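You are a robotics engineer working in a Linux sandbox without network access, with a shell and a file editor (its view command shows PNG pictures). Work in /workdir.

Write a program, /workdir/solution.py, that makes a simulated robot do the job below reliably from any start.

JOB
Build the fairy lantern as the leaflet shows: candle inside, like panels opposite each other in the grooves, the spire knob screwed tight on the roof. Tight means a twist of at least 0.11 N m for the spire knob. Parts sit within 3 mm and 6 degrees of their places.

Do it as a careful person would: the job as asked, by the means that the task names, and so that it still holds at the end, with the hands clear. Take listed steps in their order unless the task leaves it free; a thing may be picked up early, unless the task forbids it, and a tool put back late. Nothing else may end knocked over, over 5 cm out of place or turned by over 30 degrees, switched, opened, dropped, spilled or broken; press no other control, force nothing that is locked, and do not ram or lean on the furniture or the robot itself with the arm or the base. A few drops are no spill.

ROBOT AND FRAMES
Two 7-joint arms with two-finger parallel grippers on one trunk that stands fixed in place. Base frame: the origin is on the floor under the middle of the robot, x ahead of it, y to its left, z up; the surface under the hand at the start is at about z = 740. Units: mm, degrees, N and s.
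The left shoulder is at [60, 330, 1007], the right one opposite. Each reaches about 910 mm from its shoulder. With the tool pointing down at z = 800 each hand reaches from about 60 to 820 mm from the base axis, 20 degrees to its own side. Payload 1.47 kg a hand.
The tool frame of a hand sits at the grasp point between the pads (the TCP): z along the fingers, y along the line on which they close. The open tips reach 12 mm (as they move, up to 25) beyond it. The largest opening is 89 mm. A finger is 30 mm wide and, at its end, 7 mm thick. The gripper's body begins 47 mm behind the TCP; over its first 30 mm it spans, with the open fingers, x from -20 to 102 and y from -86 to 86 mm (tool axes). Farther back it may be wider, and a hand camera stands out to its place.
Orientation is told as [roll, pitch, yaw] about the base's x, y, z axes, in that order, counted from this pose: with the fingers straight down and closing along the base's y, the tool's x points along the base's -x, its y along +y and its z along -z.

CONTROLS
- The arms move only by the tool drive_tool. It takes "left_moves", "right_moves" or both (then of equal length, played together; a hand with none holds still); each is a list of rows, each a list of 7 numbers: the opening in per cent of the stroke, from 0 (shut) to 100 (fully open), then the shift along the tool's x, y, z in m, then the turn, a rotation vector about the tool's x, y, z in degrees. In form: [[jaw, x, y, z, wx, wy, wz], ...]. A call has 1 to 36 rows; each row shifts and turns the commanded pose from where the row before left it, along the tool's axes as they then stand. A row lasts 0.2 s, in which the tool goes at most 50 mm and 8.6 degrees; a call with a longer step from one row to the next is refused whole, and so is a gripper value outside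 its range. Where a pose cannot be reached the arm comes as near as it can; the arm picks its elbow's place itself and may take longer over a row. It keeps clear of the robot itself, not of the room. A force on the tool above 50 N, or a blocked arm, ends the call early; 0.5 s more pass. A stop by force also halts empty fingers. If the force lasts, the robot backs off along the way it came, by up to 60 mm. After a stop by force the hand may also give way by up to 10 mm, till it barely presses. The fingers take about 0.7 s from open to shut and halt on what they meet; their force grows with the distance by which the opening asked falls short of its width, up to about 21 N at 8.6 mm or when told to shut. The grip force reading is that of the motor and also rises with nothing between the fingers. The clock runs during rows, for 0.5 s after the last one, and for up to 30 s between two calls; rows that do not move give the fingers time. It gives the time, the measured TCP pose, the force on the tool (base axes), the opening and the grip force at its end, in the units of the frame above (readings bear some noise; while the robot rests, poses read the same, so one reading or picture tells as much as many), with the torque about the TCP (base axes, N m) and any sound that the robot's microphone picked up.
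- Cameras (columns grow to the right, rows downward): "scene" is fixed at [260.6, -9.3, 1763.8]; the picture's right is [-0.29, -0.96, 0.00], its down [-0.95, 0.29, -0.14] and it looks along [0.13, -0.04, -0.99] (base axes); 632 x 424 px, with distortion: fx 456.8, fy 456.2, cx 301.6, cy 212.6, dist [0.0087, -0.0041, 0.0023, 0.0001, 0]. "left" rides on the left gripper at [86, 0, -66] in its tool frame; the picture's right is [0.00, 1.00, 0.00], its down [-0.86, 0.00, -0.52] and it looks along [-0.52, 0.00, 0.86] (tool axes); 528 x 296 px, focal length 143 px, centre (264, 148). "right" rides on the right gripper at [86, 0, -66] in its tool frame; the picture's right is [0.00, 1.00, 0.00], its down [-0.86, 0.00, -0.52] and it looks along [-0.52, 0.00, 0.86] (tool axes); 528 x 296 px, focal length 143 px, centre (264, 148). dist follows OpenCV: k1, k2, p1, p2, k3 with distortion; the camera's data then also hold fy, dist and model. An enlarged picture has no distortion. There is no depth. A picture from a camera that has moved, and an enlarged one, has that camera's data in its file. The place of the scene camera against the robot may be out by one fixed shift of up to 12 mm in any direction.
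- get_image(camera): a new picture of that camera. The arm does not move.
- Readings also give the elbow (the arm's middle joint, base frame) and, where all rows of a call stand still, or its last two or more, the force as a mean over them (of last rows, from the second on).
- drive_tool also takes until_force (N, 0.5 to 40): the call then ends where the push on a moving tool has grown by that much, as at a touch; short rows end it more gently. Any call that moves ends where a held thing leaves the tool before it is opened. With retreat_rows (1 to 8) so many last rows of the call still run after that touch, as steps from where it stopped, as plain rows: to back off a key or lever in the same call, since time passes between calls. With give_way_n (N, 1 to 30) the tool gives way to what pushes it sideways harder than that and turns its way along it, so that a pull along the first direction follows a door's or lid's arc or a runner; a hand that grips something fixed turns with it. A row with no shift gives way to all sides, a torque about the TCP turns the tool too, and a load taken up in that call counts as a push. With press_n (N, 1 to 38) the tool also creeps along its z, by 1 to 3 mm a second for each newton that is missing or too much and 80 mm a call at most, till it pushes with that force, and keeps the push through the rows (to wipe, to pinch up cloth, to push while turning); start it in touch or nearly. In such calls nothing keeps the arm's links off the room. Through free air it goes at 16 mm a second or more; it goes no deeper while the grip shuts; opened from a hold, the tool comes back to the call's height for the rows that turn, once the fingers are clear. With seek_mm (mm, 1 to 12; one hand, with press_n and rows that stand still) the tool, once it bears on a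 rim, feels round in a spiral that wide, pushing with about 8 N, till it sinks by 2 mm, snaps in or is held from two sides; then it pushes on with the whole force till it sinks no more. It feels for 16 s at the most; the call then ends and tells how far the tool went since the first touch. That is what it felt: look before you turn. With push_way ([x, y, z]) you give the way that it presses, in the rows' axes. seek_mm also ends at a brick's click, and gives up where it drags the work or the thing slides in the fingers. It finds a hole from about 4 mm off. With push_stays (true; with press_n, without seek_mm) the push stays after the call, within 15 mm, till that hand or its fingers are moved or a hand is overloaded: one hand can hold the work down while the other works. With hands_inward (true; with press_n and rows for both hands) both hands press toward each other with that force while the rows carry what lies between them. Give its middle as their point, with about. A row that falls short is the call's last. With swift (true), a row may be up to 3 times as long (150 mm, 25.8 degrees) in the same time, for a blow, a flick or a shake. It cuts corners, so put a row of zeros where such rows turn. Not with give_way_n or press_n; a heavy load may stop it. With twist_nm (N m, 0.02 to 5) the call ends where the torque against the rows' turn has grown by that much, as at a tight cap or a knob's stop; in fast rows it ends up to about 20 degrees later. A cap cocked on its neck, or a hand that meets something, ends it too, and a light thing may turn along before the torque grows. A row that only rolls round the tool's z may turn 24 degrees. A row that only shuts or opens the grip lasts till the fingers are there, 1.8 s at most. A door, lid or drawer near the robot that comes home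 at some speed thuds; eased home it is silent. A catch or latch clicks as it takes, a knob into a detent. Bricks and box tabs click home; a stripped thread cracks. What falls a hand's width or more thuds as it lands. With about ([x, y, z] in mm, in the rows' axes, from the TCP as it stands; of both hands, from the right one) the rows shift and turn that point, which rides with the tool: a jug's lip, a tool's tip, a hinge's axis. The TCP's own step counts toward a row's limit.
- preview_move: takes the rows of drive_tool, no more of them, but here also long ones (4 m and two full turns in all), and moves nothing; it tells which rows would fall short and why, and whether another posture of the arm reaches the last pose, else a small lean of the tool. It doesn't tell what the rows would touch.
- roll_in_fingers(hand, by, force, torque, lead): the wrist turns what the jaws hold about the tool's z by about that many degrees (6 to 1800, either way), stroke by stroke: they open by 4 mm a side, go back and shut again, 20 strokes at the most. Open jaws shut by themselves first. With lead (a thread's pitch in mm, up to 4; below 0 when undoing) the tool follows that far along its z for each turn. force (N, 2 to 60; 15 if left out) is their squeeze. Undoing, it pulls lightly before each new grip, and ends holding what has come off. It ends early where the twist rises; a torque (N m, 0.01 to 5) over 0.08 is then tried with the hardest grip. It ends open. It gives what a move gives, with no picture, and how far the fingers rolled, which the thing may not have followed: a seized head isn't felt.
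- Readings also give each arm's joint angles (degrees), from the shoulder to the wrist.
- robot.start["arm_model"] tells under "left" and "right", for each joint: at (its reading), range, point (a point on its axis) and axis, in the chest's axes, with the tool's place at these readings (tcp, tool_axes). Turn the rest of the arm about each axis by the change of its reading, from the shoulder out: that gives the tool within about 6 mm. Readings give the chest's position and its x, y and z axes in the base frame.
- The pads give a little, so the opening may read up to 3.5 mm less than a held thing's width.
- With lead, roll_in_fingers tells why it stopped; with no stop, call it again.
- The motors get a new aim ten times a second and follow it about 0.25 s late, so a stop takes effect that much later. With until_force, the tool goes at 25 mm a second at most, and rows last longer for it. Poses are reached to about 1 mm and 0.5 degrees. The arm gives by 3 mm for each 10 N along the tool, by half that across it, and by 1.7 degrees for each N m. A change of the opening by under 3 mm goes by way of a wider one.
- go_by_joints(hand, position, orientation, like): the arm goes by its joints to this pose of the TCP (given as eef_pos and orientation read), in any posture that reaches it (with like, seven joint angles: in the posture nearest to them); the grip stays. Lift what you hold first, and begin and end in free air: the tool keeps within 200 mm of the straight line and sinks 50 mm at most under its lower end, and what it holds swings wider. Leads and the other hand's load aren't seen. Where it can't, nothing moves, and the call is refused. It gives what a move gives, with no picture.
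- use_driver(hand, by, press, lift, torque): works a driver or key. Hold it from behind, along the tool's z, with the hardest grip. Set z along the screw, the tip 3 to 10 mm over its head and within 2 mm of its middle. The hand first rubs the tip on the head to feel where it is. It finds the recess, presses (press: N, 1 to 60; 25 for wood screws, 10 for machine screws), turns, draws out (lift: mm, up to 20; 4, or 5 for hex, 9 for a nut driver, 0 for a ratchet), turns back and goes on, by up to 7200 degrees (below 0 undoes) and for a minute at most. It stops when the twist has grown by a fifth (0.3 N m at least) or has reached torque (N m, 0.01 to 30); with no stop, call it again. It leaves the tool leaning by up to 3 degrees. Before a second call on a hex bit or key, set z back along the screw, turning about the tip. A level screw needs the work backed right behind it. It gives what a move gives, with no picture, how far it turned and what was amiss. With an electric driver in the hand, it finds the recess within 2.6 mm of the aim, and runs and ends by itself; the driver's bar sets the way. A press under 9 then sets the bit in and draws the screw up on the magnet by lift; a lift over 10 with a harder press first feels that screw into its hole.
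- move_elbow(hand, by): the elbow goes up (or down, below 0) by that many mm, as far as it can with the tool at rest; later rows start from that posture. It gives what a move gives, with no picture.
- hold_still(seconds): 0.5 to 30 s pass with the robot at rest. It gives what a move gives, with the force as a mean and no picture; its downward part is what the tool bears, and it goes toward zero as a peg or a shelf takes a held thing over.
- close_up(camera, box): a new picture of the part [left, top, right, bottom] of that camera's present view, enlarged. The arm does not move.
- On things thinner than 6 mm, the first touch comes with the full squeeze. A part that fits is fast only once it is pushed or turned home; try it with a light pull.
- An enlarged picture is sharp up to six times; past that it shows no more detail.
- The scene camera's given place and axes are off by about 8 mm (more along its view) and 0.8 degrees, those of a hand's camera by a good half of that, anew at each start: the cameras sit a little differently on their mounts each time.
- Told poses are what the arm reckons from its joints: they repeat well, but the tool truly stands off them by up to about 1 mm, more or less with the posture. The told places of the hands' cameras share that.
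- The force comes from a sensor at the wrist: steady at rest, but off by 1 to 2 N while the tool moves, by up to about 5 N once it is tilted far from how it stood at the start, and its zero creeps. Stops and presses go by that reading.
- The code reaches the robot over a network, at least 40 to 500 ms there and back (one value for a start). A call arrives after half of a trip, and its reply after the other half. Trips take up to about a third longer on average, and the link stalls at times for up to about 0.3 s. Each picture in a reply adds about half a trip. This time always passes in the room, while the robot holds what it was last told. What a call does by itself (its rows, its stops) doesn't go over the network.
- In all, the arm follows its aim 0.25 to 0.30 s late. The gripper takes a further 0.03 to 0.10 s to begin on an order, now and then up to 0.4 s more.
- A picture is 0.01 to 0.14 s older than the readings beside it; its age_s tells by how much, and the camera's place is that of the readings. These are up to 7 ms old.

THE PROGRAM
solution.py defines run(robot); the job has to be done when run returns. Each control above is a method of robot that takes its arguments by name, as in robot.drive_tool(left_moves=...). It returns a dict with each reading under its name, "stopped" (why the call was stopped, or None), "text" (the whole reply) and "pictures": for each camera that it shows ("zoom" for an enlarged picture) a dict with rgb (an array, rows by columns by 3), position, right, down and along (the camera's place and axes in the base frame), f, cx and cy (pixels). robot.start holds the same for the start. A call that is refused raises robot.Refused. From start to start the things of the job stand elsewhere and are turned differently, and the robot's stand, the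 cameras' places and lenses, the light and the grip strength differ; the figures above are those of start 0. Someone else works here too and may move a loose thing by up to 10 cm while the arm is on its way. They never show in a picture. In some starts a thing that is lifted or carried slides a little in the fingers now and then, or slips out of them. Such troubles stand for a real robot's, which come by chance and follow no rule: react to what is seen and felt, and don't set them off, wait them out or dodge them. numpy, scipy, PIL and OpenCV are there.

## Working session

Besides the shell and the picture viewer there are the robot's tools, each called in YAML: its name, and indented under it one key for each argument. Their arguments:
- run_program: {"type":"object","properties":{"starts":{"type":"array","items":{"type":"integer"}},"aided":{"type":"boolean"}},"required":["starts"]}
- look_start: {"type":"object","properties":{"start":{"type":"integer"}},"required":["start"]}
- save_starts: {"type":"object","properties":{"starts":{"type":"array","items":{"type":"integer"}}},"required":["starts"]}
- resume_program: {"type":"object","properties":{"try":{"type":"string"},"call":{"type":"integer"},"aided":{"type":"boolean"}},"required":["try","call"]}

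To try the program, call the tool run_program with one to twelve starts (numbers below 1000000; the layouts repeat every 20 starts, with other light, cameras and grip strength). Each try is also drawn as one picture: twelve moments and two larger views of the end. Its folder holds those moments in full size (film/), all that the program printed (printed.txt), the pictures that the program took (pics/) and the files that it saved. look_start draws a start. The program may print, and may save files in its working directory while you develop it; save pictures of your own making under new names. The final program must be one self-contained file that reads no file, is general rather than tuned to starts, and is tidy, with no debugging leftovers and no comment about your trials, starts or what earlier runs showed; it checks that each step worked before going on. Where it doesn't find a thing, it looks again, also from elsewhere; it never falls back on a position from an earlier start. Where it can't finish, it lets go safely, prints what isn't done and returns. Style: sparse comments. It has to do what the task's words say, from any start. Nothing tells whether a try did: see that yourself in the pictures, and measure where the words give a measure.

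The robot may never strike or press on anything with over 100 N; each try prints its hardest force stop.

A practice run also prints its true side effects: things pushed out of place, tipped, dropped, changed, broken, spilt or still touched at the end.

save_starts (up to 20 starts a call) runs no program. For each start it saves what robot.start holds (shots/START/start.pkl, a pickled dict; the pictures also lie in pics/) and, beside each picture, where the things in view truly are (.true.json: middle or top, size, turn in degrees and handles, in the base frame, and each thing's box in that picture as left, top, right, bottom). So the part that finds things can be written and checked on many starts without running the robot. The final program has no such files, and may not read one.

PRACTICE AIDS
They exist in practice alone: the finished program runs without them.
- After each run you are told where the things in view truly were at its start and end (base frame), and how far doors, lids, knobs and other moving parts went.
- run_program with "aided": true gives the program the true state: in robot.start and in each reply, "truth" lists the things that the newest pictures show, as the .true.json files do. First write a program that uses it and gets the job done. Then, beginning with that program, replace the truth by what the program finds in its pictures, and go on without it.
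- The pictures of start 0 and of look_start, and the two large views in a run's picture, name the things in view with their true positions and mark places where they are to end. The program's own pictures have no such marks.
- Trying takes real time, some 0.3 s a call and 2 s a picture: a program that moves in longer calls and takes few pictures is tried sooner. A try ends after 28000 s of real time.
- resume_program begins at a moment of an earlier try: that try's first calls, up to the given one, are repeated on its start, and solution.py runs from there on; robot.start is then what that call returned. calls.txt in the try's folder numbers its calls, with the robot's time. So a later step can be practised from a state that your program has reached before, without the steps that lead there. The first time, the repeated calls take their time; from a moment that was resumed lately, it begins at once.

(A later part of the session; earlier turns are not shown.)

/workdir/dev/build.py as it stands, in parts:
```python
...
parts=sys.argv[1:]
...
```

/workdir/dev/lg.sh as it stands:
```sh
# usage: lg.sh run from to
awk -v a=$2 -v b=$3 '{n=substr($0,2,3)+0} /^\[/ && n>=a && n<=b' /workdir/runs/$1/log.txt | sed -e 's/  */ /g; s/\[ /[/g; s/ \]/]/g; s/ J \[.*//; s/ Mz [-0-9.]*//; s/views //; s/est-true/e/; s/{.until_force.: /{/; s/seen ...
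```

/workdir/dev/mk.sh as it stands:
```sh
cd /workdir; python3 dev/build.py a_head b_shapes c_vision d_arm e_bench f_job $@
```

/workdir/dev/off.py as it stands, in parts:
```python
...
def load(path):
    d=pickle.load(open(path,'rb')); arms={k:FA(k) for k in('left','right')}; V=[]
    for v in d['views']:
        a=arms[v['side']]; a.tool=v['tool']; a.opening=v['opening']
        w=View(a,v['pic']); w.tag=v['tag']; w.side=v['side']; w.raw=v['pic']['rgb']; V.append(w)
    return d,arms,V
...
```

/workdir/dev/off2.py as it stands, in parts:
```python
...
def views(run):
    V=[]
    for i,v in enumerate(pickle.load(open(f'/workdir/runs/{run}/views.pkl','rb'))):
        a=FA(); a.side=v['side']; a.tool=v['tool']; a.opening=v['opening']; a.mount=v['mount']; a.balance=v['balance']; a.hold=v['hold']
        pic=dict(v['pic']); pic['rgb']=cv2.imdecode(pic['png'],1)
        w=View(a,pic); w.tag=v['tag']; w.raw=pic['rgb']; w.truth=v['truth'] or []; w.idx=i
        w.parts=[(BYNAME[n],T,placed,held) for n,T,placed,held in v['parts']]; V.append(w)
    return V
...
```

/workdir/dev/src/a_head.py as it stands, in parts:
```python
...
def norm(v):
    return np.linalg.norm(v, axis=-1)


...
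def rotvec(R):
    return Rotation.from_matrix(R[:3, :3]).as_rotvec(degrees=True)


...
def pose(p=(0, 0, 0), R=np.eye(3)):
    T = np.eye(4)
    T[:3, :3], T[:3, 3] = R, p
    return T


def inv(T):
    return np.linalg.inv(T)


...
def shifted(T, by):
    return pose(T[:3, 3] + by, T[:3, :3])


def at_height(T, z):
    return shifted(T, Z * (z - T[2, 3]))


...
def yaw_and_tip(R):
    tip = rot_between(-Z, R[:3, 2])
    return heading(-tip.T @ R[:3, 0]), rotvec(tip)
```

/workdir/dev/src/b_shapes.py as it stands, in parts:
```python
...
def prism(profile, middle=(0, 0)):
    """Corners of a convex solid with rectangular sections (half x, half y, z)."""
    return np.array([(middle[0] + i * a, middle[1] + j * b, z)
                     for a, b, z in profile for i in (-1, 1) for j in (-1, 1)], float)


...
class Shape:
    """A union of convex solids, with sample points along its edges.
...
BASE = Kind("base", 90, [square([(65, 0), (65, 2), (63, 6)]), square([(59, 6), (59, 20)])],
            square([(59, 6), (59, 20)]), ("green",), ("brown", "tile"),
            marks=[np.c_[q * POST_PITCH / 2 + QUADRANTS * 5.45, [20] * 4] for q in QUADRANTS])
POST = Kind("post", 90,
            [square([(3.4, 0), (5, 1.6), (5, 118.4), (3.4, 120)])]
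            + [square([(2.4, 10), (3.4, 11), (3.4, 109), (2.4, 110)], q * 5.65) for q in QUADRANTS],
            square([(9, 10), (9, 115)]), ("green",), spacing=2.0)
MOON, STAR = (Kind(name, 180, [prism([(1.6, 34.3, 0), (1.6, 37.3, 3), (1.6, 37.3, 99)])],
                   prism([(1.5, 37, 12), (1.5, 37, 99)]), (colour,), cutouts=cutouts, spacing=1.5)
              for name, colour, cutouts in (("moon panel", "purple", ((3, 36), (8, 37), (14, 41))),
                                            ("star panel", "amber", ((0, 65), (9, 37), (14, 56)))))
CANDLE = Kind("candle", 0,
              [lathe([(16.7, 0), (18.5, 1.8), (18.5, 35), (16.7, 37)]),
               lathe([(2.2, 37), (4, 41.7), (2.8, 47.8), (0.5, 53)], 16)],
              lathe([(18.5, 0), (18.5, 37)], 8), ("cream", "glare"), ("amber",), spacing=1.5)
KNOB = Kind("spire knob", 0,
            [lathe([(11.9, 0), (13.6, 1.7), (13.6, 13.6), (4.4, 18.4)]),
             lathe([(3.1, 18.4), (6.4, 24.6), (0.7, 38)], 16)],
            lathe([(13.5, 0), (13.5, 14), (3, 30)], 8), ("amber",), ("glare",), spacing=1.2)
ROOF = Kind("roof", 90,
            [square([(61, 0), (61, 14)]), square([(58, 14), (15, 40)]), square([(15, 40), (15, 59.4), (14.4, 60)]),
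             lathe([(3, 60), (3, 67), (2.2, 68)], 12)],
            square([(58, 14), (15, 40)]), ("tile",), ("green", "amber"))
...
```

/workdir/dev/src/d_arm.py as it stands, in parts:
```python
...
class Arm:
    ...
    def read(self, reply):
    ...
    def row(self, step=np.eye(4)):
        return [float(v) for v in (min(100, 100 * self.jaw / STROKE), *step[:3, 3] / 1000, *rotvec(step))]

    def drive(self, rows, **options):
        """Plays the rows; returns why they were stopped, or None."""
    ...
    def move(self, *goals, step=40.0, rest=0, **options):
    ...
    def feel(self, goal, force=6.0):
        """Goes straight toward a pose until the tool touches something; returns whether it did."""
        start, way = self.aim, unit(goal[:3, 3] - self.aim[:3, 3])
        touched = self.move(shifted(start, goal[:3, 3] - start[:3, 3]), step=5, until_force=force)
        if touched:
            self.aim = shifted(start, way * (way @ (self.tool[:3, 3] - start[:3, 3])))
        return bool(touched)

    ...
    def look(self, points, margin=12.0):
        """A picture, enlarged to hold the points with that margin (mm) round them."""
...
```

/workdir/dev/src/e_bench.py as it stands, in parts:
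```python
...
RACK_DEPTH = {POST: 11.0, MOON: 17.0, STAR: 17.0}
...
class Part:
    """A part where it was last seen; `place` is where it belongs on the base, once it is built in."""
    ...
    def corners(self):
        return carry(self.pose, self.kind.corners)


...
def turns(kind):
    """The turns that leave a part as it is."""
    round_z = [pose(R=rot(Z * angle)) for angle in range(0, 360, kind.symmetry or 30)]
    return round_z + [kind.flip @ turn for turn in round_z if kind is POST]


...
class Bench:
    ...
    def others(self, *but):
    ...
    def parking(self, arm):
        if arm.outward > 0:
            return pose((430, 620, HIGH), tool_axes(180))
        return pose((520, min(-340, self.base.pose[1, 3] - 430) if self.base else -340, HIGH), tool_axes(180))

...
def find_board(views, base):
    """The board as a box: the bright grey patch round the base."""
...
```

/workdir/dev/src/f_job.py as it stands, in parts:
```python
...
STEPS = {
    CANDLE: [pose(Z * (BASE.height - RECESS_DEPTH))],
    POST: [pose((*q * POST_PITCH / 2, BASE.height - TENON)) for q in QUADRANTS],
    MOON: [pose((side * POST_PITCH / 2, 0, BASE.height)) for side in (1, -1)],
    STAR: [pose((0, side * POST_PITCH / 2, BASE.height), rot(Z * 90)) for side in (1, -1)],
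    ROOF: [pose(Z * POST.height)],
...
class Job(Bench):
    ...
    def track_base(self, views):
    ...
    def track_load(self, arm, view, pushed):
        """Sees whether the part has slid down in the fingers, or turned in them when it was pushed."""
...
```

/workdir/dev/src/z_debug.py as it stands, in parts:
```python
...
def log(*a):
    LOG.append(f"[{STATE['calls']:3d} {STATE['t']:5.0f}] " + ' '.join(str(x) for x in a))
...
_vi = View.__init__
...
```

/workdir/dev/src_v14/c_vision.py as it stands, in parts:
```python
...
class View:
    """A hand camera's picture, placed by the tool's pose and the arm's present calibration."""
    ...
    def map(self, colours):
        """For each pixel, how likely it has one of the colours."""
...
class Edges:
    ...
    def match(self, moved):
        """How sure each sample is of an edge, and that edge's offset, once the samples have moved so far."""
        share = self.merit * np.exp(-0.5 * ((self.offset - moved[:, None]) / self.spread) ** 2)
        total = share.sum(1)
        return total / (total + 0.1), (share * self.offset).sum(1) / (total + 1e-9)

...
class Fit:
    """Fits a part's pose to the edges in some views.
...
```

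```bash
cd /workdir; python3 dev/summ.py 011 014 016 | cut -c1-200 | grep -v "MISSED" | head -150
```

```text
== 011_start100 The lantern is built.
    cand/l; post/l; post/l x4 dz-2; post/l x4; post/l x2; moon/l; moon/l/p30; star/l; star/l; roof/r; spir/r dz6;
   [367 628] STOP drive_tool stopped in row 2 (right hand): the torque grew by the amount asked; the commanded pose is now the measured one
   [458 833] STOP drive_tool stopped in row 10 (right hand): the torque grew by the amount asked; the commanded pose is now the measured one
    [474   852] 
== 011_start101 Stopped, as a roof is nowhere to be seen. Not done: roof, spire knob.
    cand/l; post/l; post/l; post/l x3; post/l; moon/l; moon/l; star/l; star/l;
   [304 519] TROUBLE in inspect : a star panel sits 4.2 mm and 1.3 degrees off
    star/l;
   [334 571] TROUBLE in inspect : a star panel sits 2.9 mm and 1.1 degrees off
    star/l;
   [363 619] TROUBLE in inspect : a star panel sits 3.2 mm and 0.9 degrees off
    star/l;
   [387 662] TROUBLE in inspect : a star panel sits 3.4 mm and 0.9 degrees off
    star/l;
   [410 705] TROUBLE in inspect : a star panel sits 3.4 mm and 1.1 degrees off
    star/l; roof/r x3 dz6;
   [478 824] TROUBLE in inspect : a base is not where it was
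   [503 867] TROUBLE in find_again : a base is nowhere to be seen
   [510 881] TROUBLE in examine : a roof is not where it was
   [530 914] TROUBLE in find_again : a roof is nowhere to be seen
          candle
== 011_start105 Stopped, as a moon panel does not go into its place. Not done: moon panel, star panel, roof, spire k
    cand/r; post/r; post/l x2; post/l x2; post/l x2; moon/l;
   [228 416] TROUBLE in inspect : a moon panel sits 3.3 mm and 1.3 degrees off
   [271 483] TROUBLE in put : a moon panel does not go into its place
   [293 512] TROUBLE in put : a moon panel does not go into its place
   [321 548] TROUBLE in put : a moon panel does not go into its place
   [345 579] TROUBLE in put : a moon panel does not go into its place
   [371 612] TROUBLE in put : a moon panel does not go into its place
    [373   618] 
== 011_start106 Stopped, as no hand can take a candle to its place. Not done: candle, post, moon panel, star panel, 
   [ 56 107] TROUBLE in plan : no hand can take a candle to its place
   [ 56 107] TROUBLE in plan : no hand can take a candle to its place
   [ 56 107] TROUBLE in plan : no hand can take a candle to its place
   [ 56 107] TROUBLE in plan : no hand can take a candle to its place
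   [ 56 107] TROUBLE in plan : no hand can take a candle to its place
   [ 56 107] TROUBLE in plan : no hand can take a candle to its place
    [ 56   107] 
== 011_start108 Stopped, as a star panel is not in its place. Not done: star panel, roof, spire knob.
    cand/l; post/l x3;
   [167 306] TROUBLE in put : a post does not go into its place
    post/l x8 dz-3; post/l x2; post/l; moon/l;
    moon/r; star/l;
   [357 673] TROUBLE in put : a star panel does not go into its place
   [375 715] TROUBLE in put : a star panel does not go into its place
   [396 761] TROUBLE in put : a star panel does not go into its place
   [411 792] TROUBLE in put : a base is not where it was
   [431 842] TROUBLE in find_again : a base is nowhere to be seen
    star/l x12 dz-6;
   [446 877] TROUBLE in inspect : a star panel is not in its place
    [446   877] 
== 011_start112 Stopped, as a candle does not go into its place. Not done: candle, post, moon panel, star panel, roo
   [101 188] TROUBLE in put : a candle does not go into its place
   [118 210] TROUBLE in put : a candle does not go into its place
   [139 236] TROUBLE in put : a candle does not go into its place
   [165 267] TROUBLE in put : a candle does not go into its place
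   [188 295] TROUBLE in put : a candle does not go into its place
   [216 328] TROUBLE in put : a candle does not go into its place
    [219   341] 
== 011_start115 Stopped, as a base is not where it was. Not done: moon panel, star panel, roof, spire knob.
    cand/r; post/l x2; post/l; post/l x3; post/l x3;
   [245 418] TROUBLE in put : a moon panel does not go into its place
   [270 463] TROUBLE in put : a moon panel does not go into its place
   [291 505] TROUBLE in put : a moon panel does not go into its place
   [312 546] TROUBLE in put : a moon panel does not go into its place
   [337 591] TROUBLE in put : a moon panel does not go into its place
   [349 615] TROUBLE in put : a base is not where it was
    [351   625] 
== 011_start116 Stopped, as the left arm does not reach its goal. Not done: spire knob.
    cand/l/p70/c45; post/r; post/r; post/r;
    post/r x3; moon/l/p15; moon/l;
    star/r; star/l; roof/r;
   [373 814] TROUBLE in cross : the left arm does not reach its goal
   [383 841] TROUBLE in cross : the left arm does not reach its goal
   [393 869] TROUBLE in cross : the left arm does not reach its goal
   [403 897] TROUBLE in cross : the left arm does not reach its goal
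   [413 924] TROUBLE in cross : the left arm does not reach its goal
   [423 952] TROUBLE in cross : the left arm does not reach its goal
    [423   952] 
== 014_start202 The lantern is built.
    cand/l; post/l; post/l; post/l; post/l; moon/l; moon/l dz6; star/l; star/l; roof/r/p15 dz3;
   [284 588] TROUBLE in inspect : a roof sits 3.3 mm and 0.5 degrees off
    roof/r dz4;
   [305 628] TROUBLE in inspect : a roof sits 3.6 mm and 0.3 degrees off
    roof/l; spir/l dz7; [418   936] 
== 014_start203 Stopped, as a spire knob could not be built in. Not done: spire knob.
    cand/l; post/l; post/l+s; post/l+s dz-2; post/l+s; moon/l dz4; moon/r; star/l; star/l; roof/r;
   [333 692] STOP drive_tool stopped in row 8 (left hand): the held thing left the tool; the commanded pose is now the measured one
   [333 692] TROUBLE in cross : a spire knob slipped out of the fingers
   [356 736] TROUBLE in find_again : a spire knob is nowhere to be seen
          post [
== 014_start204 The lantern is built.
    cand/l;
   [ 97 230] STOP drive_tool stopped in row 11 (left hand): the held thing left the tool; the commanded pose is now the measured one
   [ 97 230] TROUBLE in cross : a post slipped out of the fingers
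   [101 237] find_again [532. 188.3 815.7] lean 0.4 yaw 35.4 | est-true [-1. -1.7 -7.3] tilt 0 yaw -86.0 
    post/l+s; post/l+s dz-3; post/l; post/l/p15; moon/l dz4; moon/r; star/l; star/l dz6; roof/r; spir/r/c41 dz6; [402  1007] 
== 014_start206 Stopped, as a candle could not be built in. Not done: candle, post, moon panel, star panel, roof, sp
   [ 75 145] REFUSED go_by_joints it found no way there; nothing moved
   [ 75 145] TROUBLE in cross : the right arm does not reach its goal
   [ 84 161] REFUSED go_by_joints it found no way there; nothing moved
   [ 85 163] TROUBLE in cross : the right arm does not reach its goal
   [ 92 177] REFUSED go_by_joints it found no way there; nothing moved
   [ 92 177] TROUBLE in cross : the right arm does not reach its goal
   [101 193] REFUSED go_by_joints it found no way there; nothing moved
   [102 194] TROUBLE in cross : the right arm does not reach its goal
   [109 208] REFUSED go_by_joints it found no way there; nothing moved
   [109 208] TROUBLE in cross : the right arm does not reach its goal
   [118 224] REFUSED go_by_joints it found no way there; nothing moved
   [119 225] TROUBLE in cross : the right arm does not reach its goal
   [126 239] REFUSED go_by_joints it found no way there; nothing moved
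   [126 239] TROUBLE in cross : the right arm does not reach its goal
    [127   243] 
== 014_start207 The lantern is built.
    cand/r; post/l; post/l; post/l; post/l+s; moon/l; moon/l; star/l; star/l; roof/r; spir/l dz6; [420   906] 
== 014_start209 The lantern is built.
    cand/l; post/l+s; post/l+s; post/l+s; post/l+s; moon/l; moon/r; star/l; star/l; roof/r; spir/r dz7; [401   948] 
== 014_start210 The lantern is built.
   [ 72 178] TROUBLE in pick : a candle is not where it was
   [ 76 186] find_again [272.9 147.2 776.4] lean 0.6 yaw 0.0 | est-true [-0.1 0.2 -0.6] tilt 0 yaw -137.0 cpu 4.6
    cand/l/p-30/c48; post/l; post/l+s; post/l+s dz-4; post/r+s dz-3; moon/l;
   [221 548] REFUSED go_by_joints it found no way there; nothing moved
   [222 555] TROUBLE in cross : the right arm does not reach its goal
   [228 566] REFUSED go_by_joints it found no way there; nothing moved
   [229 573] TROUBLE in cross : the right arm does not reach its goal
   [235 584] REFUSED go_by_joints it found no way there; nothing moved
   [236 591] TROUBLE in cross : the right arm does not reach its goal
   [242 602] REFUSED go_by_joints it found no way there; nothing moved
   [243 609] TROUBLE in cross : the right arm does not reach its goal
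   [249 620] REFUSED go_by_joints it found no way there; nothing moved
   [250 627] TROUBLE in cross : the right arm does not reach its goal
   [256 638] REFUSED go_by_joints it found no way there; nothing moved
   [257 645] TROUBLE in cross : the right arm does not reach its goal
    moon/l/p-30/c55; star/l; star/r; roof/r; spir/l dz7; [437  1126] 
== 014_start212 Stopped, as the left arm does not reach its goal. Not done: candle, post, moon panel, star panel, ro
   [ 51 87] REFUSED go_by_joints it found no way there; nothing moved
   [ 51 87] TROUBLE in cross : the left arm does not reach its goal
    [ 51    87] 
== 014_start213 The lantern is built.
    cand/l; post/l; post/l; post/l+s; post/l+s dz-2; moon/l; moon/l; star/l dz4; star/l;
   [271 601] TROUBLE in pick : a roof was not gripped well
   [278 616] find_again [ 460.3 -195.9 784.6] lean 0.1 yaw -38.5 | est-true [ 0.3 0.1 -0.4] tilt 0 yaw 141.0 
    roof/r; spir/l dz7; [387   908] 
== 014_start214 The lantern is built.
    cand/l; post/l; post/l; post/l; post/l+s; moon/l; moon/l; star/l; star/l; roof/r;
   [288 606] REFUSED go_by_joints it found no way there; nothing moved
   [289 612] TROUBLE in cross : the left arm does not reach its goal
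   [295 624] REFUSED go_by_joints it found no way there; nothing moved
   [296 631] TROUBLE in cross : the left arm does not reach its goal
```

```bash
cd /workdir; cat > dev/aim.py <<'E'
import re,sys,glob,numpy as np
np.set_printoptions(precision=1,suppress=True)
def vec(s): return np.array([float(x) for x in s.split()])
for d in sys.argv[1:]:
  for run in sorted(glob.glob(f'/workdir/runs/{d}*')):
    out=[]
    place=None
    for l in open(run+'/log.txt'):
        t=l[12:]
        m=re.match(r'plan (.*) cost .* -> \[(.*)\]',t)
        if m: kind,place,first=m[1],vec(m[2]),True; tl=None
        m=re.match(r'track_load slid (\S+) \[(.*?)\].*est-true \[(.*?)\]',t)
        if m: tl=(vec(m[2]),vec(m[3]))
        m=re.match(r'\s*fit base .*moved \[.*?\] \[(.*?)\] lean \S+ yaw (\S+) \| est-true \[(.*?)\]',t)
        if m: base=(vec(m[1]),np.radians(float(m[2])),vec(m[3]))
        m=re.match(r'\s*drive \d+ \{.until_force.*STOPPED (\w+) tcp \[(.*?)\]',t)
        if m and place is not None and kind=='post' and first and tl:
            first=False; c,s=np.cos(base[1]),np.sin(base[1]); sock=base[0][:2]+np.array([[c,-s],[s,c]])@place[:2]
            tcp=vec(m[2]); out.append(f"{m[1][0]} aim{tcp[:2]-sock} vis{(base[2]-tl[1])[:2]} z{tcp[2]-859.3:.0f}")
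    print(run[-12:],' | '.join(out))
E
python3 dev/aim.py 014 016
```

```text
014_start202 
014_start203 
014_start204 
014_start206 
014_start207 
014_start209 
014_start210 
014_start212 
014_start213 
014_start214 
014_start216 
014_start217 
016_start306 l aim[ 0.9 -0.2] vis[-0.1 -0.4] z8 | l aim[-0.2 -0.3] vis[0.3 0.2] z8 | l aim[0.2 0. ] vis[ 0.1 -0.2] z-0 | r aim[0.4 0.7] vis[-0.1  0.6] z9
016_start312 r aim[0.  0.3] vis[ 0.2 -0.4] z0 | l aim[-2.9 -0.4] vis[0.3 0.3] z9 | r aim[ 1.2 -0.6] vis[ 2.  -3.9] z15 | r aim[0.1 0.8] vis[ 0.6 -0.5] z0 | l aim[ 0.2 -0.9] vis[0.5 0.3] z8 | l aim[ 0.9 -0.6] vis[-0.7  0.5] z7
016_start316 r aim[0.3 0.3] vis[0.4 0.5] z-0 | r aim[0.1 0.6] vis[0.3 0. ] z-0 | r aim[0.2 0.3] vis[-0.9  0. ] z0 | r aim[ 0.6 -0.2] vis[-0.3 -0.1] z9
```

```bash
cd /workdir; for r in 016_start306 016_start316 014_start209 014_start203 014_start213; do echo == $r; grep -h -B1 -A1 "seek_mm" runs/$r/log.txt | sed -e 's/  */ /g; s/ J \[.*//; s/.push_way.*\]}/}/; s/ Mz [-0-9.]*//' | grep -v "^--" | grep -v "put dz" | cut -c1-150; done; python3 dev/summ.py 016 | cut -c1-200 | head -12
```

```text
== 016_start306
[143 280] drive 6 {'until_force': 6.0} STOPPED left tcp [353.5 127.1 866.8] yaw 180 tip [-0.1 0.4] w 18.0 F [ 0.4 -0.8 0. ]
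[144 283] drive 2 {'press_n': 6, 'seek_mm': 3, } STOPPED left tcp [354.9 127.1 858.1] yaw 180 tip [0.4 0.7] w 18.0 F [ 0. -0.7 -0.1]
[166 319] drive 6 {'until_force': 6.0} STOPPED left tcp [352.7 42.1 866.8] yaw 180 tip [ 0.1 -0.1] w 18.0 F [ 0.1 -1.1 -0.5]
[167 337] drive 2 {'press_n': 6, 'seek_mm': 3, } left tcp [354.6 41.6 854.6] yaw 179 tip [ 0.1 -0.4] w 18.0 F [0.1 2. 6.4]
[217 422] drive 6 {'until_force': 6.0} STOPPED right tcp [437.3 128.8 868.2] yaw 0 tip [0.2 0. ] w 18.0 F [ 0.1 0.6 -0.7]
[218 426] drive 2 {'press_n': 6, 'seek_mm': 3, } STOPPED right tcp [437.7 130. 859.6] yaw 0 tip [-0.9 0.3] w 18.0 F [ 0. 0.5 -0.3]
== 016_start316
[177 328] drive 6 {'until_force': 6.0} STOPPED right tcp [503.5 -72.9 868. ] yaw 90 tip [0.1 0.2] w 18.4 F [-0.3 -0.4 -0.4]
[178 332] drive 2 {'press_n': 6, 'seek_mm': 3, } STOPPED right tcp [502.1 -71.8 859.4] yaw 90 tip [-0.5 0.1] w 17.9 F [ 0.1 -0.8 -0.1]
== 014_start209
[106 240] drive 5 {'until_force': 6.0} STOPPED left tcp [486.8 -57.4 867.2] yaw -90 tip [-0. -0.1] w 18.0 F [-0.3 -0.1 -0.4]
[107 258] drive 2 {'press_n': 6, 'seek_mm': 3, } left tcp [487.9 -58.8 858.5] yaw -91 tip [0.3 0.3] w 18.0 F [-2.9 2.7 6.5]
[128 302] drive 5 {'until_force': 6.0} STOPPED left tcp [402.4 -58. 868.1] yaw 180 tip [-0.1 0.1] w 18.0 F [-0.3 0. -0.3]
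[129 305] drive 2 {'press_n': 6, 'seek_mm': 3, } STOPPED left tcp [402.5 -58.2 858.8] yaw -180 tip [0.1 0.5] w 18.0 F [-0.3 -0.1 0.1]
[150 347] drive 5 {'until_force': 6.0} STOPPED left tcp [487.2 26.9 867.6] yaw 90 tip [ 0.1 -0. ] w 18.5 F [-0.8 0.5 0.3]
[151 350] drive 2 {'press_n': 6, 'seek_mm': 3, } STOPPED left tcp [486.9 27.6 859. ] yaw 90 tip [ 0.2 -0.1] w 18.5 F [-0.1 0.1 -0.1]
[189 428] drive 5 {'until_force': 6.0} STOPPED left tcp [402. 27.5 867.9] yaw 180 tip [-0.1 0.1] w 18.0 F [-1.1 0.1 -0.3]
[190 433] drive 2 {'press_n': 6, 'seek_mm': 3, } STOPPED left tcp [401.8 28.3 858.7] yaw 180 tip [-0.2 0. ] w 18.0 F [-0.7 0.1 0.3]
== 014_start203
[122 234] drive 5 {'until_force': 6.0} STOPPED left tcp [488.3 -22.1 867.2] yaw 90 tip [0. 0.] w 17.8 F [ 0. -0.1 -0.4]
[123 251] drive 2 {'press_n': 6, 'seek_mm': 3, } left tcp [489.9 -22. 857.8] yaw 89 tip [0.3 0.5] w 17.8 F [-4.2 1.5 6.9]
[144 288] drive 5 {'until_force': 6.0} STOPPED left tcp [ 403.1 -107.6 867. ] yaw 180 tip [0. 0.1] w 17.8 F [ 0.1 0.2 -0.2]
[145 306] drive 2 {'press_n': 6, 'seek_mm': 3, } left tcp [ 401.9 -108.4 856.9] yaw -180 tip [-0.3 -0. ] w 17.8 F [ 1. -1. 5.1]
[200 406] drive 5 {'until_force': 6.0} STOPPED left tcp [402.4 -22.9 867.7] yaw 90 tip [0. 0.] w 17.8 F [0.5 0.2 0.1]
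[201 424] drive 2 {'press_n': 6, 'seek_mm': 3, } left tcp [402.7 -22.1 858.2] yaw 89 tip [-0.3 0.1] w 17.8 F [-3.4 -0.5 8.5]
== 014_start213
[141 308] drive 5 {'until_force': 6.0} STOPPED left tcp [452.5 -7.4 868.9] yaw -90 tip [-0. -0.1] w 18.0 F [ 0. -0.5 0.4]
[142 312] drive 2 {'press_n': 6, 'seek_mm': 3, } STOPPED left tcp [454. -7.5 860.2] yaw -90 tip [0. 1.1] w 18.0 F [0.2 0.2 0.6]
[163 352] drive 5 {'until_force': 6.0} STOPPED left tcp [451.9 77.3 868.1] yaw 90 tip [0. 0.2] w 18.0 F [-0.1 0.3 0.4]
[164 370] drive 2 {'press_n': 6, 'seek_mm': 3, } left tcp [452.1 80.4 858.6] yaw 91 tip [-0.2 0.6] w 18.0 F [-4.5 -2. 6.9]
== 016_start306 The lantern is built.
    cand/l/p110/c165 relay
   [ 96 185] TROUBLE in seize : a candle was in the fingers' way
   [105 200] find_again [259.9 -49.4 768.8] lean 90.1 yaw -52.9 | est-true [-1.1 -0.4 -0.2] tilt 90 yaw -53.0 cpu 9.5
    cand/r/p70/c72; post/l+s; post/l+s dz-4; post/l; post/r+s; moon/l; moon/l/p30/c58; star/l; star/l; roof/r; spir/r/p-15/c92 relay spir/r dz6; [450   908] 
== 016_start312 The lantern is built.
    cand/r/p-30/c67; post/r; post/l+s+s+s x3 dz4;
   [144 352] TROUBLE in inspect : a post is not in its place
   [172 429] find_again [ 594.8 -107.9 822.1] lean 5.9 yaw 86.5 | est-true [0.8 0.1 0.1] tilt 7 yaw 90.0 cpu 69.8
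   [187 492] TROUBLE in put : a base is not where it was
   [199 520] find_again [615.6 -27.5 760.8] lean 0.4 yaw 20.4 | est-true [ 0.6 0.5 -0.2] tilt 0 yaw -160.0 cpu 5.0
    post/r+s+s x2 sl3 dz-2;
```

```bash
cd /workdir; cat dev/build.py; sh dev/lg.sh 016_start316 85 112 200 | grep -v "fit candle"; sed -n 85,112p runs/016_start316/calls.txt; ls shots | head -30
```

```text
import sys
parts=sys.argv[1:]
src=''.join(open(f'/workdir/dev/src/{p}.py').read() for p in parts)
open('/workdir/solution.py','w').write(src)
compile(src,'solution.py','exec'); print(len(src.splitlines()),'lines')
[90 173] fit base [25, 26] sc 0.88 [89 89] moved [0.2 -0.7 -0.1 -0 -0 0.1] [545 -115 760.8] lean 0.0 yaw 0.1 | e [-0 -0 -0.2] tilt 0 yaw -90.0
[90 173] inspect ok 
[90 173] plan post cost 1.7 right at [640.5 45.1 811.8] pitch 0 w 18 -> [42.5 -42.5 10] 
[99 193] fit post [27, 28] sc 0.87 [89 88] moved [-0.4 -0.4 1.3 0 0.1 0.5] [640.1 44.8 813.1] lean 0.1 yaw 0.3 | e [0.1 -0.2 0.1] tilt 0 yaw -90.0
[99 193] plan post cost 0.9 right at [640.1 44.8 813.1] pitch 0 w 18 -> [42.5 -42.5 10] 
[101 202] fit post [27, 28, 29] sc 0.87 [89 88 87] moved [0.1 0.1 0.1 -0 0.1 0.2] [640.2 44.8 813.3] lean 0.2 yaw 0.5 | e [0.2 -0.2 0.3] tilt 0 yaw -90.0
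[104 208] seize right tcp [639.9 44.2 851.3] yaw 90 tip [0.1 0] w 18.4 F [0.1 -0.3 0.2]
[107 215] track_load slid -0.0 [587.7 -157.5 844.6] lean 0.1 yaw 179.9 | e [-0.3 -0.5 0.6] tilt 0 yaw 90.0 
[107 215] fit base [30] sc 0.88 [89] moved [0.1 -0 0 0 -0 -0.1] [545.1 -115 761] lean 0.0 yaw 0.0 | e [0.1 -0 -0] tilt 0 yaw -90.0
[109 218] drive 6 {6.0} STOPPED right tcp [587.9 -157.2 859.1] yaw -90 tip [-0.1 -0.2] w 18.4 F [-0.1 -0.8 1.3]
[109 218] put dz 0.1 right tcp [587.9 -157.2 859.1] yaw -90 tip [-0.1 -0.2] w 18.4 F [-0.1 -0.8 1.3]
85 166.5 s drive_tool
86 166.6 s close_up
87 167.6 s drive_tool
88 171.7 s go_by_joints
89 173.0 s drive_tool
90 173.1 s close_up
91 175.1 s drive_tool
92 178.3 s go_by_joints
93 180.4 s drive_tool
94 184.3 s go_by_joints
95 185.6 s drive_tool
96 185.7 s close_up
97 191.7 s go_by_joints
98 193.0 s drive_tool
99 193.1 s close_up
100 201.8 s drive_tool
101 201.9 s close_up
102 202.9 s drive_tool
103 206.1 s drive_tool
104 207.6 s drive_tool
105 209.0 s drive_tool
106 215.3 s drive_tool
107 215.4 s close_up
108 216.7 s drive_tool
109 218.5 s drive_tool
110 219.8 s drive_tool
111 221.4 s drive_tool
112 223.4 s drive_tool
0
1
10
11
12
13
14
15
16
17
18
19
2
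3
4
5
6
7
8
9
```

```bash
cd /workdir; cat > dev/src/z_resume.py <<'E'


# ================================================================ RESUME HELPERS
BYNAME = {k.name: k for k in (BASE, POST, MOON, STAR, CANDLE, KNOB, ROOF)}
def restore(robot, run_name, idx):
    """A Job as it stood at view idx of an earlier run."""
    first = pickle.load(open(f"/workdir/shots/{int(run_name.split('start')[1]) % 20}/start.pkl", 'rb'))
    robot.start = dict(first, **{k: v for k, v in robot.start.items() if k != 'pictures'})
    D = pickle.load(open(f'/workdir/runs/{run_name}/views.pkl', 'rb')); J = Job(robot); d = D[idx]
    J.parts = [Part(BYNAME[n], T) for n, T, placed, held in d['parts']]; J.base = J.parts[0]; J.board_z = 751.0
    for arm in J.arms:
        last = [v for v in D[:idx + 1] if v['side'] == arm.side][-1]; arm.mount, arm.balance = last['mount'], last['balance']
        arm.parked = arm.off(J.parking(arm)) < 20
    for p, (n, T, placed, held) in zip(J.parts, d['parts']):
        if placed: p.place = min(STEPS[p.kind], key=lambda q: norm((J.base.pose @ q)[:3, 3] - T[:3, 3]))
        if held:
            arm = J.arms[d['side'] == 'right']; arm.load, arm.hold, arm.width, arm.jaw = p, d['hold'], arm.opening, 0
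    V = []
    for v in D[:6]:
        arm = J.arms[v['side'] == 'right']; keep = arm.tool, arm.opening; arm.tool, arm.opening = v['tool'], v['opening']
        w = View.__new__(View); _vi(w, arm, dict(v['pic'], rgb=cv2.imdecode(v['pic']['png'], 1))); V.append(w); arm.tool, arm.opening = keep
    J.board = find_board(V, J.base.pose); J.fixtures.append(J.board)
    for n, T, placed, held in D[min(i for i, v in enumerate(D) if len(v['parts']) > 3)]['parts']:
        k = BYNAME[n]
        if k in RACK_DEPTH:
            J.fixtures.append((Shape([prism([(30, 25 + k.corners[:, 1].max() / 2, z) for z in (-5, RACK_DEPTH[k])])], spacing=10), T))
    return J
E
cat > dev/src/z_exp.py <<'E'

def _run(robot):
    J = restore(robot, '016_start316', 30); arm = J.arms[1]; part = arm.load; place = STEPS[POST][3]
    turned = min((place @ t for t in turns(POST)), key=lambda T: norm(rotvec(inv(J.base.pose @ T) @ arm.tool @ arm.hold)))
    goal = lambda h: shifted(J.base.pose @ turned @ inv(arm.hold), Z * h)
    def tr():
        t = min((t for t in STATE['truth'] if 'post' in t['name']), key=lambda t: norm(np.array(t['centre']) - part.middle))
        return f"e {part.middle - t['centre']} tilt {t['tilt']}"
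    for mode in ('u6', 'u6p8', 'slow6'):
        for off in ((0, 0), (1, 0), (0, 1), (-1.7, 0), (0, -1.7), (2.4, 0), (0, 2.4)):
            off = np.r_[off, 0]; J.others()
            view = arm.look(np.vstack([part.corners, J.base.corners])); J.track_load(arm, view, True); b0 = J.base.pose; J.track_base([view]); J.others()
            print(f'   base moved {(J.base.pose - b0)[:2, 3]} {tr()}')
            arm.aim = arm.tool
            arm.move(shifted(goal(14), off), step=15, rest=1)
            err = (arm.tool @ arm.hold)[:2, 3] - (J.base.pose @ place)[:2, 3]; t0 = STATE['t']
            if mode == 'slow6': arm.move(shifted(arm.aim, -Z * 18), step=1.5, until_force=6); arm.aim = arm.tool
            else: arm.feel(shifted(arm.aim, -Z * 26))
            s = f'{mode} want {off[:2]} err {err} dz {arm.tool[2, 3] - goal(0)[2, 3]:.1f} F {arm.force}'
            if mode == 'u6p8' and arm.tool[2, 3] - goal(0)[2, 3] > 2:
                arm.drive([arm.row()] * 10, press_n=8); arm.aim = arm.tool
                s += f' press dz {arm.tool[2, 3] - goal(0)[2, 3]:.1f} F {arm.force}'
            print(s, f'{STATE["t"] - t0:.1f}s')
            arm.move(at_height(arm.aim, goal(24)[2, 3]), step=5, rest=2)
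E
sh dev/mk.sh z_debug z_resume z_exp
```

```text
1603 lines
```

resume_program:
  try: "016_start316"
  call: 106
  aided: true

```text
start 316: the program ran to its end; ended at 332 s after 89 calls; force stops 0; side effects: fl post3 is still touched; picture: runs/017_start316/film.png
truly, at the start (base frame, mm): electric candle middle [327.0, -96.0, 758.0], turned -87.0 degrees; grooved post middle [430.0, 45.0, 813.0], turned -90.0 degrees; grooved post middle [500.0, 45.0, 813.0], turned -90.0 degrees; grooved post middle [570.0, 45.0, 813.0], turned -90.0 degrees; grooved post middle [640.0, 45.0, 813.0], turned -90.0 degrees; moon panel middle [427.0, 147.0, 803.0], turned -90.0 degrees; star panel middle [497.0, 147.0, 803.0], turned -90.0 degrees; moon panel middle [637.0, 147.0, 803.0], turned -90.0 degrees; star panel middle [567.0, 147.0, 803.0], turned -90.0 degrees; lantern roof middle [621.0, -359.0, 785.0], turned -116.0 degrees; spire knob middle [356.0, -260.0, 762.0], turned -95.0 degrees; lantern base middle [545.0, -115.0, 761.0], turned -90.0 degrees; lantern project board middle [535.0, -115.0, 754.0], turned -90.0 degrees
truly, at the end (base frame, mm): electric candle middle [543.0, -115.0, 791.0], turned 93.0 degrees; grooved post middle [430.0, 45.0, 813.0], turned -90.0 degrees; grooved post middle [500.0, 45.0, 813.0], turned -90.0 degrees; grooved post middle [570.0, 45.0, 813.0], turned -90.0 degrees; grooved post middle [585.0, -155.0, 845.0], turned 89.0 degrees; moon panel middle [427.0, 147.0, 803.0], turned -90.0 degrees; star panel middle [497.0, 147.0, 803.0], turned -90.0 degrees; moon panel middle [637.0, 147.0, 803.0], turned -90.0 degrees; star panel middle [567.0, 147.0, 803.0], turned -90.0 degrees; lantern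 roof middle [621.0, -359.0, 785.0], turned -116.0 degrees; spire knob middle [357.0, -260.0, 762.0], turned -95.0 degrees; lantern base middle [543.0, -115.0, 761.0], turned -91.0 degrees; lantern project board middle [535.0, -115.0, 754.0], turned -90.0 degrees; lantern leaflet middle [838.0, -204.0, 873.0], turned -96.0 degrees
0.1 -0.1] e [-0.4  0.2 -0.2] tilt 0
u6 want [1 0] err [ 0.7 -0.3] dz 8.6 F [-0.2 -0.4  0.3] 1.3s
   base moved [-0.3  0.2] e [-0.9 -0.2  0.1] tilt 0
u6 want [0 1] err [0.1 0.6] dz 8.7 F [-0.4 -0.4  0.8] 1.4s
   base moved [-0.  -0.2] e [-0.8 -0.4 -0.3] tilt 1
u6 want [-1.7  0. ] err [-1.6  0.8] dz 8.5 F [ 0.4 -1.3 -0.2] 1.3s
   base moved [-0.1  0.1] e [-0.7 -0.   0.4] tilt 0
u6 want [ 0.  -1.7] err [-0.6 -1.7] dz 0.2 F [ 0.3 -0.2  0.5] 1.8s
   base moved [-0.3 -0.2] e [-0.4  0.1 -0.1] tilt 0
u6 want [2.4 0. ] err [ 3.  -0.1] dz 10.2 F [-0.1 -0.6  0.5] 1.4s
   base moved [-0.  -0.2] e [-0.4 -0.1 -0.4] tilt 0
u6 want [0.  2.4] err [0.3 2.6] dz 9.9 F [-0.2 -0.5  0.2] 1.4s
   base moved [0.2 0.3] e [-0.5 -0.3  0.1] tilt 0
u6p8 want [0 0] err [-0.3 -0.1] dz 0.1 F [-0.1 -0.5  0.6] 1.8s
   base moved [-0.  -0.4] e [-0.4 -1.  -0.2] tilt 0
u6p8 want [1 0] err [1.2 0.5] dz 8.1 F [-0.2 -0.6 -0.8] press dz 8.2 F [-3.7 -1.5  7.9] 4.0s
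   base moved [-0.2  0.5] e [-0.8  0.   0.5] tilt 0
u6p8 want [0 1] err [-0.3  1.5] dz 8.2 F [ 0.4 -1.2  0.2] press dz 0.1 F [-2.7 -1.2  8.2] 4.1s
   base moved [ 0.1 -0.4] e [-0.6 -0.4  0.2] tilt 2
u6p8 want [-1.7  0. ] err [-1.7  0. ] dz 0.0 F [ 1.4 -0.6 -0.2] 1.6s
   base moved [-1.1 -0.1] e [-0.  -0.5 -0.3] tilt 1
u6p8 want [ 0.  -1.7] err [ 0.2 -2.5] dz 9.7 F [ 0.2 -0.3  0. ] press dz 9.6 F [-1.6 -0.6  7.4] 4.0s
   base moved [0.1 0.3] e [-0.4 -0.7 -0.5] tilt 1
u6p8 want [2.4 0. ] err [ 2.1 -0.1] dz 9.1 F [-0.2 -0.5 -0.3] press dz 8.6 F [-3.9 -1.7  7.7] 4.0s
   base moved [-0.  -0.1] e [-0.3 -0.6 -0. ] tilt 1
u6p8 want [0.  2.4] err [0.5 2.2] dz 9.7 F [ 0.5 -0.4 -0.3] press dz 9.8 F [-1.9 -1.7  7.6] 3.9s
   base moved [0.  0.3] e [-0.4 -0.4 -0.5] tilt 0
slow6 want [0 0] err [ 0.4 -0.5] dz -0.2 F [-1.6 -1.5  4.7] 3.1s
   base moved [ 0.1 -0.2] e [-1.  -1.2 -0. ] tilt 1
slow6 want [1 0] err [0.8 0.8] dz 8.4 F [ 0.  -0.7 -0.3] 2.2s
   base moved [0.1 0.1] e [-0.7 -0.9 -0.5] tilt 0
slow6 want [0 1] err [-0.7  0.9] dz 8.2 F [ 0.1 -1.3 -0.1] 2.2s
   base moved [-0.3 -0.2] e [-0.6 -1.  -0.8] tilt 1
slow6 want [-1.7  0. ] err [-1.9 -0.5] dz 9.2 F [ 0.2 -0.2 -0.6] 1.8s
   base moved [0.1 0.2] e [-0.  -0.5 -0.1] tilt 0
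slow6 want [ 0.  -1.7] err [ 0.7 -1.4] dz 8.1 F [ 0.1 -0.7 -0.1] 2.3s
   base moved [-0.1 -0.2] e [-0.4 -1.   0.2] tilt 0
slow6 want [2.4 0. ] err [ 2.4 -0.2] dz 9.5 F [ 0.2 -0.5 -0.1] 2.1s
   base moved [-0.1  0.1] e [-0.8 -0.5  0.3] tilt 0
slow6 want [0.  2.4] err [0.2 2.3] dz 9.4 F [ 0.2 -0.5  0. ] 2.1s
t 332 calls 89 cpu 4
```

```bash
cd /workdir; python3 - <<'E'
s=open('dev/src/z_exp.py').read()
s=s.replace("for mode in ('u6', 'u6p8', 'slow6'):","for mode in ('gw1', 'gw2'):")
s=s.replace("((0, 0), (1, 0), (0, 1), (-1.7, 0), (0, -1.7), (2.4, 0), (0, 2.4))","((1, 0), (0, 1), (-2.4, 0), (0, -2.4), (1.5, 1), (2.4, 0), (0, 2), (-3.5, 0))")
s=s.replace("if mode == 'u6p8' and","if").replace("[arm.row()] * 10, press_n=8)","[arm.row()] * 12, press_n=8, give_way_n=int(mode[2]))")
s=s.replace("F {arm.force}'\n            print","F {arm.force} at {(arm.tool @ arm.hold)[:2, 3] - (J.base.pose @ place)[:2, 3]} tip {yaw_and_tip(arm.tool)[1][:2]}'\n            print")
s=s.replace("print(f'   base moved {(J.base.pose - b0)[:2, 3]} {tr()}')","print(f'  base {(J.base.pose - b0)[:2, 3]} {tr()}')").replace("want {off[:2]} ","").replace(" dz {arm.tool[2, 3] - goal(0)[2, 3]:.1f} F {arm.force}'\n            if"," dz {arm.tool[2, 3] - goal(0)[2, 3]:.1f}'\n            if")
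s=s.replace("""print(s, f'{STATE["t"] - t0:.1f}s')""","print(s, end='')")
open('dev/src/z_exp.py','w').write(s)
E
sh dev/mk.sh z_debug z_resume z_exp
```

```text
1603 lines
```

resume_program:
  try: "016_start316"
  call: 106
  aided: true

```text
start 316: the program ran to its end; ended at 331 s after 77 calls; force stops 0; side effects: fl post3 is still touched; picture: runs/018_start316/film.png
truly, at the start (base frame, mm): electric candle middle [327.0, -96.0, 758.0], turned -87.0 degrees; grooved post middle [430.0, 45.0, 813.0], turned -90.0 degrees; grooved post middle [500.0, 45.0, 813.0], turned -90.0 degrees; grooved post middle [570.0, 45.0, 813.0], turned -90.0 degrees; grooved post middle [640.0, 45.0, 813.0], turned -90.0 degrees; moon panel middle [427.0, 147.0, 803.0], turned -90.0 degrees; star panel middle [497.0, 147.0, 803.0], turned -90.0 degrees; moon panel middle [637.0, 147.0, 803.0], turned -90.0 degrees; star panel middle [567.0, 147.0, 803.0], turned -90.0 degrees; lantern roof middle [621.0, -359.0, 785.0], turned -116.0 degrees; spire knob middle [356.0, -260.0, 762.0], turned -95.0 degrees; lantern base middle [545.0, -115.0, 761.0], turned -90.0 degrees; lantern project board middle [535.0, -115.0, 754.0], turned -90.0 degrees
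truly, at the end (base frame, mm): electric candle middle [537.0, -115.0, 791.0], turned 90.0 degrees; grooved post middle [430.0, 45.0, 813.0], turned -90.0 degrees; grooved post middle [500.0, 45.0, 813.0], turned -90.0 degrees; grooved post middle [570.0, 45.0, 813.0], turned -90.0 degrees; grooved post middle [573.0, -160.0, 840.0], turned 86.0 degrees; moon panel middle [426.0, 147.0, 803.0], turned -90.0 degrees; star panel middle [496.0, 147.0, 803.0], turned -90.0 degrees; moon panel middle [636.0, 147.0, 803.0], turned -90.0 degrees; star panel middle [566.0, 147.0, 803.0], turned -90.0 degrees; lantern roof middle [621.0, -359.0, 785.0], turned -116.0 degrees; spire knob middle [357.0, -260.0, 762.0], turned -95.0 degrees; lantern base middle [537.0, -116.0, 761.0], turned -94.0 degrees; lantern project board middle [535.0, -115.0, 754.0], turned -90.0 degrees; lantern leaflet middle [838.0, -204.0, 873.0], turned -96.0 degrees
  base [-0.   0.1] e [-0.4 -0.3 -0.4] tilt 0
gw1 err [0.7 0.1] dz 0.1  base [-0.3 -0.1] e [-0.2 -0.5 -0.2] tilt 0
gw1 err [0.1 1. ] dz 0.1  base [0.3 0. ] e [-0.2  0.2  0.2] tilt 1
gw1 err [-2.4 -0.4] dz 9.8 press dz 10.0 F [-0.2 -0.6  8. ] at [-1.5  0. ] tip [ 0.5 -0.1]  base [-0.2 -0. ] e [-0.6 -0.4  0.5] tilt 1
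gw1 err [-0.3 -3.3] dz 10.0 press dz 9.8 F [ 0.1 -0.4  6.9] at [ 0.1 -3. ] tip [0.2 0.3]  base [ 0.2 -0. ] e [ 0.1 -0.4 -0.4] tilt 1
gw1 err [1.3 1.5] dz 9.0 press dz 8.3 F [-0.9 -1.1  7.7] at [0.9 0.5] tip [0.5 0.3]  base [-0.7 -0.1] e [-1.  -0.5  0.3] tilt 1
gw1 err [2.5 0.1] dz 9.0 press dz 0.0 F [-0.5 -0.4  6.7] at [ 0.4 -0.8] tip [0.5 0.4]  base [-0.9 -0.5] e [-0.8 -0.  -0.2] tilt 1
gw1 err [-0.4  1.9] dz 9.4 press dz 0.0 F [ 0.7 -0.6  5.8] at [-0.2  0. ] tip [ 0.3 -0.4]  base [-1.4  0. ] e [-0.5 -0.7  0.5] tilt 1
gw1 err [-3.1 -1.2] dz 9.9 press dz 9.6 F [ 0.1 -0.3  6.7] at [-3.2 -1.2] tip [0.4 0.4]  base [ 0.1 -0.2] e [-0.9 -0.4 -0.4] tilt 1
gw2 err [ 0.5 -0.5] dz -0.2  base [0.  0.2] e [ 0.1 -0.5  0. ] tilt 0
gw2 err [0.1 1.2] dz 8.2 press dz -0.2 F [-2.  -1.5  8.9] at [0.7 1. ] tip [ 1.2 -0. ]  base [-0.9 -0.2] e [-0.4 -0.   0. ] tilt 1
gw2 err [-2.2 -0.5] dz 9.4 press dz -0.3 F [-0.5 -2.4  7.9] at [-0.6 -0.3] tip [ 1.8 -0.3]  base [-1.5  0.1] e [-0.4 -1.1 -0.3] tilt 1
gw2 err [-0.  -2.3] dz 8.3 press dz -0.3 F [-0.7 -0.3  7.5] at [ 0.1 -2. ] tip [2.2 0.3]  base [-1.3 -0. ] e [-0.7 -0.7 -0.4] tilt 1
gw2 err [1.9 1.3] dz 9.5 press dz 9.4 F [-0.1 -1.1  6.6] at [2.6 1.1] tip [ 1.8 -0.2]  base [ 0.3 -0.3] e [-0.3 -0.3 -0.2] tilt 1
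gw2 err [ 1.4 -0.9] dz 8.6 press dz -0.3 F [-3.2 -1.5  9.4] at [-0.3 -0.2] tip [1.9 1.2]  base [-1.2  0. ] e [-0.9 -0.5 -0.6] tilt 1
gw2 err [0.6 1.7] dz 8.6 press dz -0.2 F [-2.4 -1.7  9.6] at [-0.2  1.1] tip [2.  0.4]  base [-0.6  0. ] e [-0.8 -0.8 -0.7] tilt 2
gw2 err [-4.  -0.2] dz 9.6 press dz 9.2 F [-0.3 -0.5  8.6] at [-2.9  0. ] tip [3.1 0.2]t 331 calls 77 cpu 4
```

```bash
cd /workdir; cat > dev/rev.py <<'E'
exec(open('dev/off2.py').read())
from multiprocessing import Pool
def one(run):
    V=views(run); out=[]
    I=[v for v in V if v.tag=='inspect']
    for a,b in zip(I[::2],I[1::2]):
        if b.idx!=a.idx+1: continue
        parts=b.parts; base=parts[0][1]
        built=[(k,T) for k,T,pl,h in parts if pl]
        f=Fit(BASE,base,[a,b],[3,3,.5,.01,.01,3],spread=1.5,others=[(k,T) for k,T,pl,h in parts[1:] if not pl],riders=[(k,inv(base)@T) for k,T in built])
        D=f.pose@inv(base)
        allp=[(k,D@T if pl or k is BASE else T) for k,T,pl,h in parts]
        for i,(k,T,pl,h) in enumerate(parts):
            if not pl: continue
            t=np.array([1,1,1,1,1,1 if k.symmetry else 1e-3])
            g=Fit(k,allp[i][1],[a,b],(0.7,0.7,0.4,1,1,1)*t,spread=1.5,others=allp[:i]+allp[i+1:],sunk=max(0,771-T[2,3]))
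            out.append((run[-3:],b.idx,len(built),k.name,g.score,g.seen))
    return out
if __name__=='__main__':
    runs=['016_start306','016_start316','016_start312']+['014_start%d'%n for n in (202,204,207,209,210,213)]
    R=sum(Pool(8).map(one,runs),[])
    pickle.dump(R,open('/tmp/rev.pkl','wb'))
    for name in BYNAME:
        r=[x for x in R if x[3]==name and x[0]!='312']
        if not r: continue
        print(name,len(r))
        for lo,hi in ((0,40),(40,100),(100,200),(200,2000)):
            s=np.array([x[4]*(x[5]+15)/max(x[5],1) for x in r if lo<=x[5]<hi])
            if len(s): print('   seen',lo,hi,len(s),np.percentile(s,[0,5,25,50]).round(2).tolist())
    print([(x[1],x[3][:4],round(x[4],2),round(x[5])) for x in R if x[0]=='312' and x[4]<0.4])
E
nproc; time python3 dev/rev.py
```

```text
2
post 248
   seen 0 40 30 [0.0, 0.0, 0.0, 0.0]
   seen 40 100 32 [0.36, 0.41, 0.52, 0.56]
   seen 100 200 21 [0.46, 0.49, 0.54, 0.59]
   seen 200 2000 165 [0.64, 0.7, 0.74, 0.77]
moon panel 76
   seen 0 40 35 [0.0, 0.0, 0.0, 0.0]
   seen 40 100 2 [0.89, 0.89, 0.9, 0.9]
   seen 100 200 28 [0.83, 0.88, 0.89, 0.9]
   seen 200 2000 11 [0.78, 0.79, 0.83, 0.87]
star panel 44
   seen 0 40 34 [0.0, 0.0, 0.0, 0.0]
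   seen 40 100 3 [0.85, 0.86, 0.87, 0.89]
   seen 100 200 5 [0.67, 0.68, 0.74, 0.87]
   seen 200 2000 2 [0.89, 0.89, 0.89, 0.89]
candle 82
   seen 0 40 18 [0.0, 0.0, 0.0, 0.0]
   seen 100 200 62 [0.67, 0.74, 0.83, 0.87]
   seen 200 2000 2 [0.89, 0.89, 0.89, 0.89]
roof 8
   seen 200 2000 8 [0.77, 0.77, 0.78, 0.79]
[(40, 'post', np.float64(0.34), 336), (60, 'post', np.float64(0.04), 294), (71, 'post', np.float64(0.04), 295), (83, 'post', np.float64(0.05), 349), (89, 'post', np.float64(0.08), 281), (95, 'post', np.float64(0.08), 477), (101, 'post', np.float64(0.08), 253), (107, 'post', np.float64(0.09), 253), (113, 'post', np.float64(0.08), 176), (119, 'post', np.float64(0.3), 41), (119, 'post', np.float64(0.08), 50), (119, 'post', np.float64(0.39), 59), (119, 'moon', np.float64(0.0), 0), (119, 'moon', np.float64(0.0), 0), (119, 'star', np.float64(0.0), 0), (119, 'cand', np.float64(0.0), 0), (125, 'post', np.float64(0.39), 84), (125, 'post', np.float64(0.0), 0), (125, 'post', np.float64(0.11), 43), (125, 'post', np.float64(0.37), 39), (125, 'moon', np.float64(0.0), 0), (125, 'star', np.float64(0.0), 0), (125, 'star', np.float64(0.0), 0), (125, 'cand', np.float64(0.0), 0)]
real	0m28.882s
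user	0m49.720s
sys	0m3.578s
```

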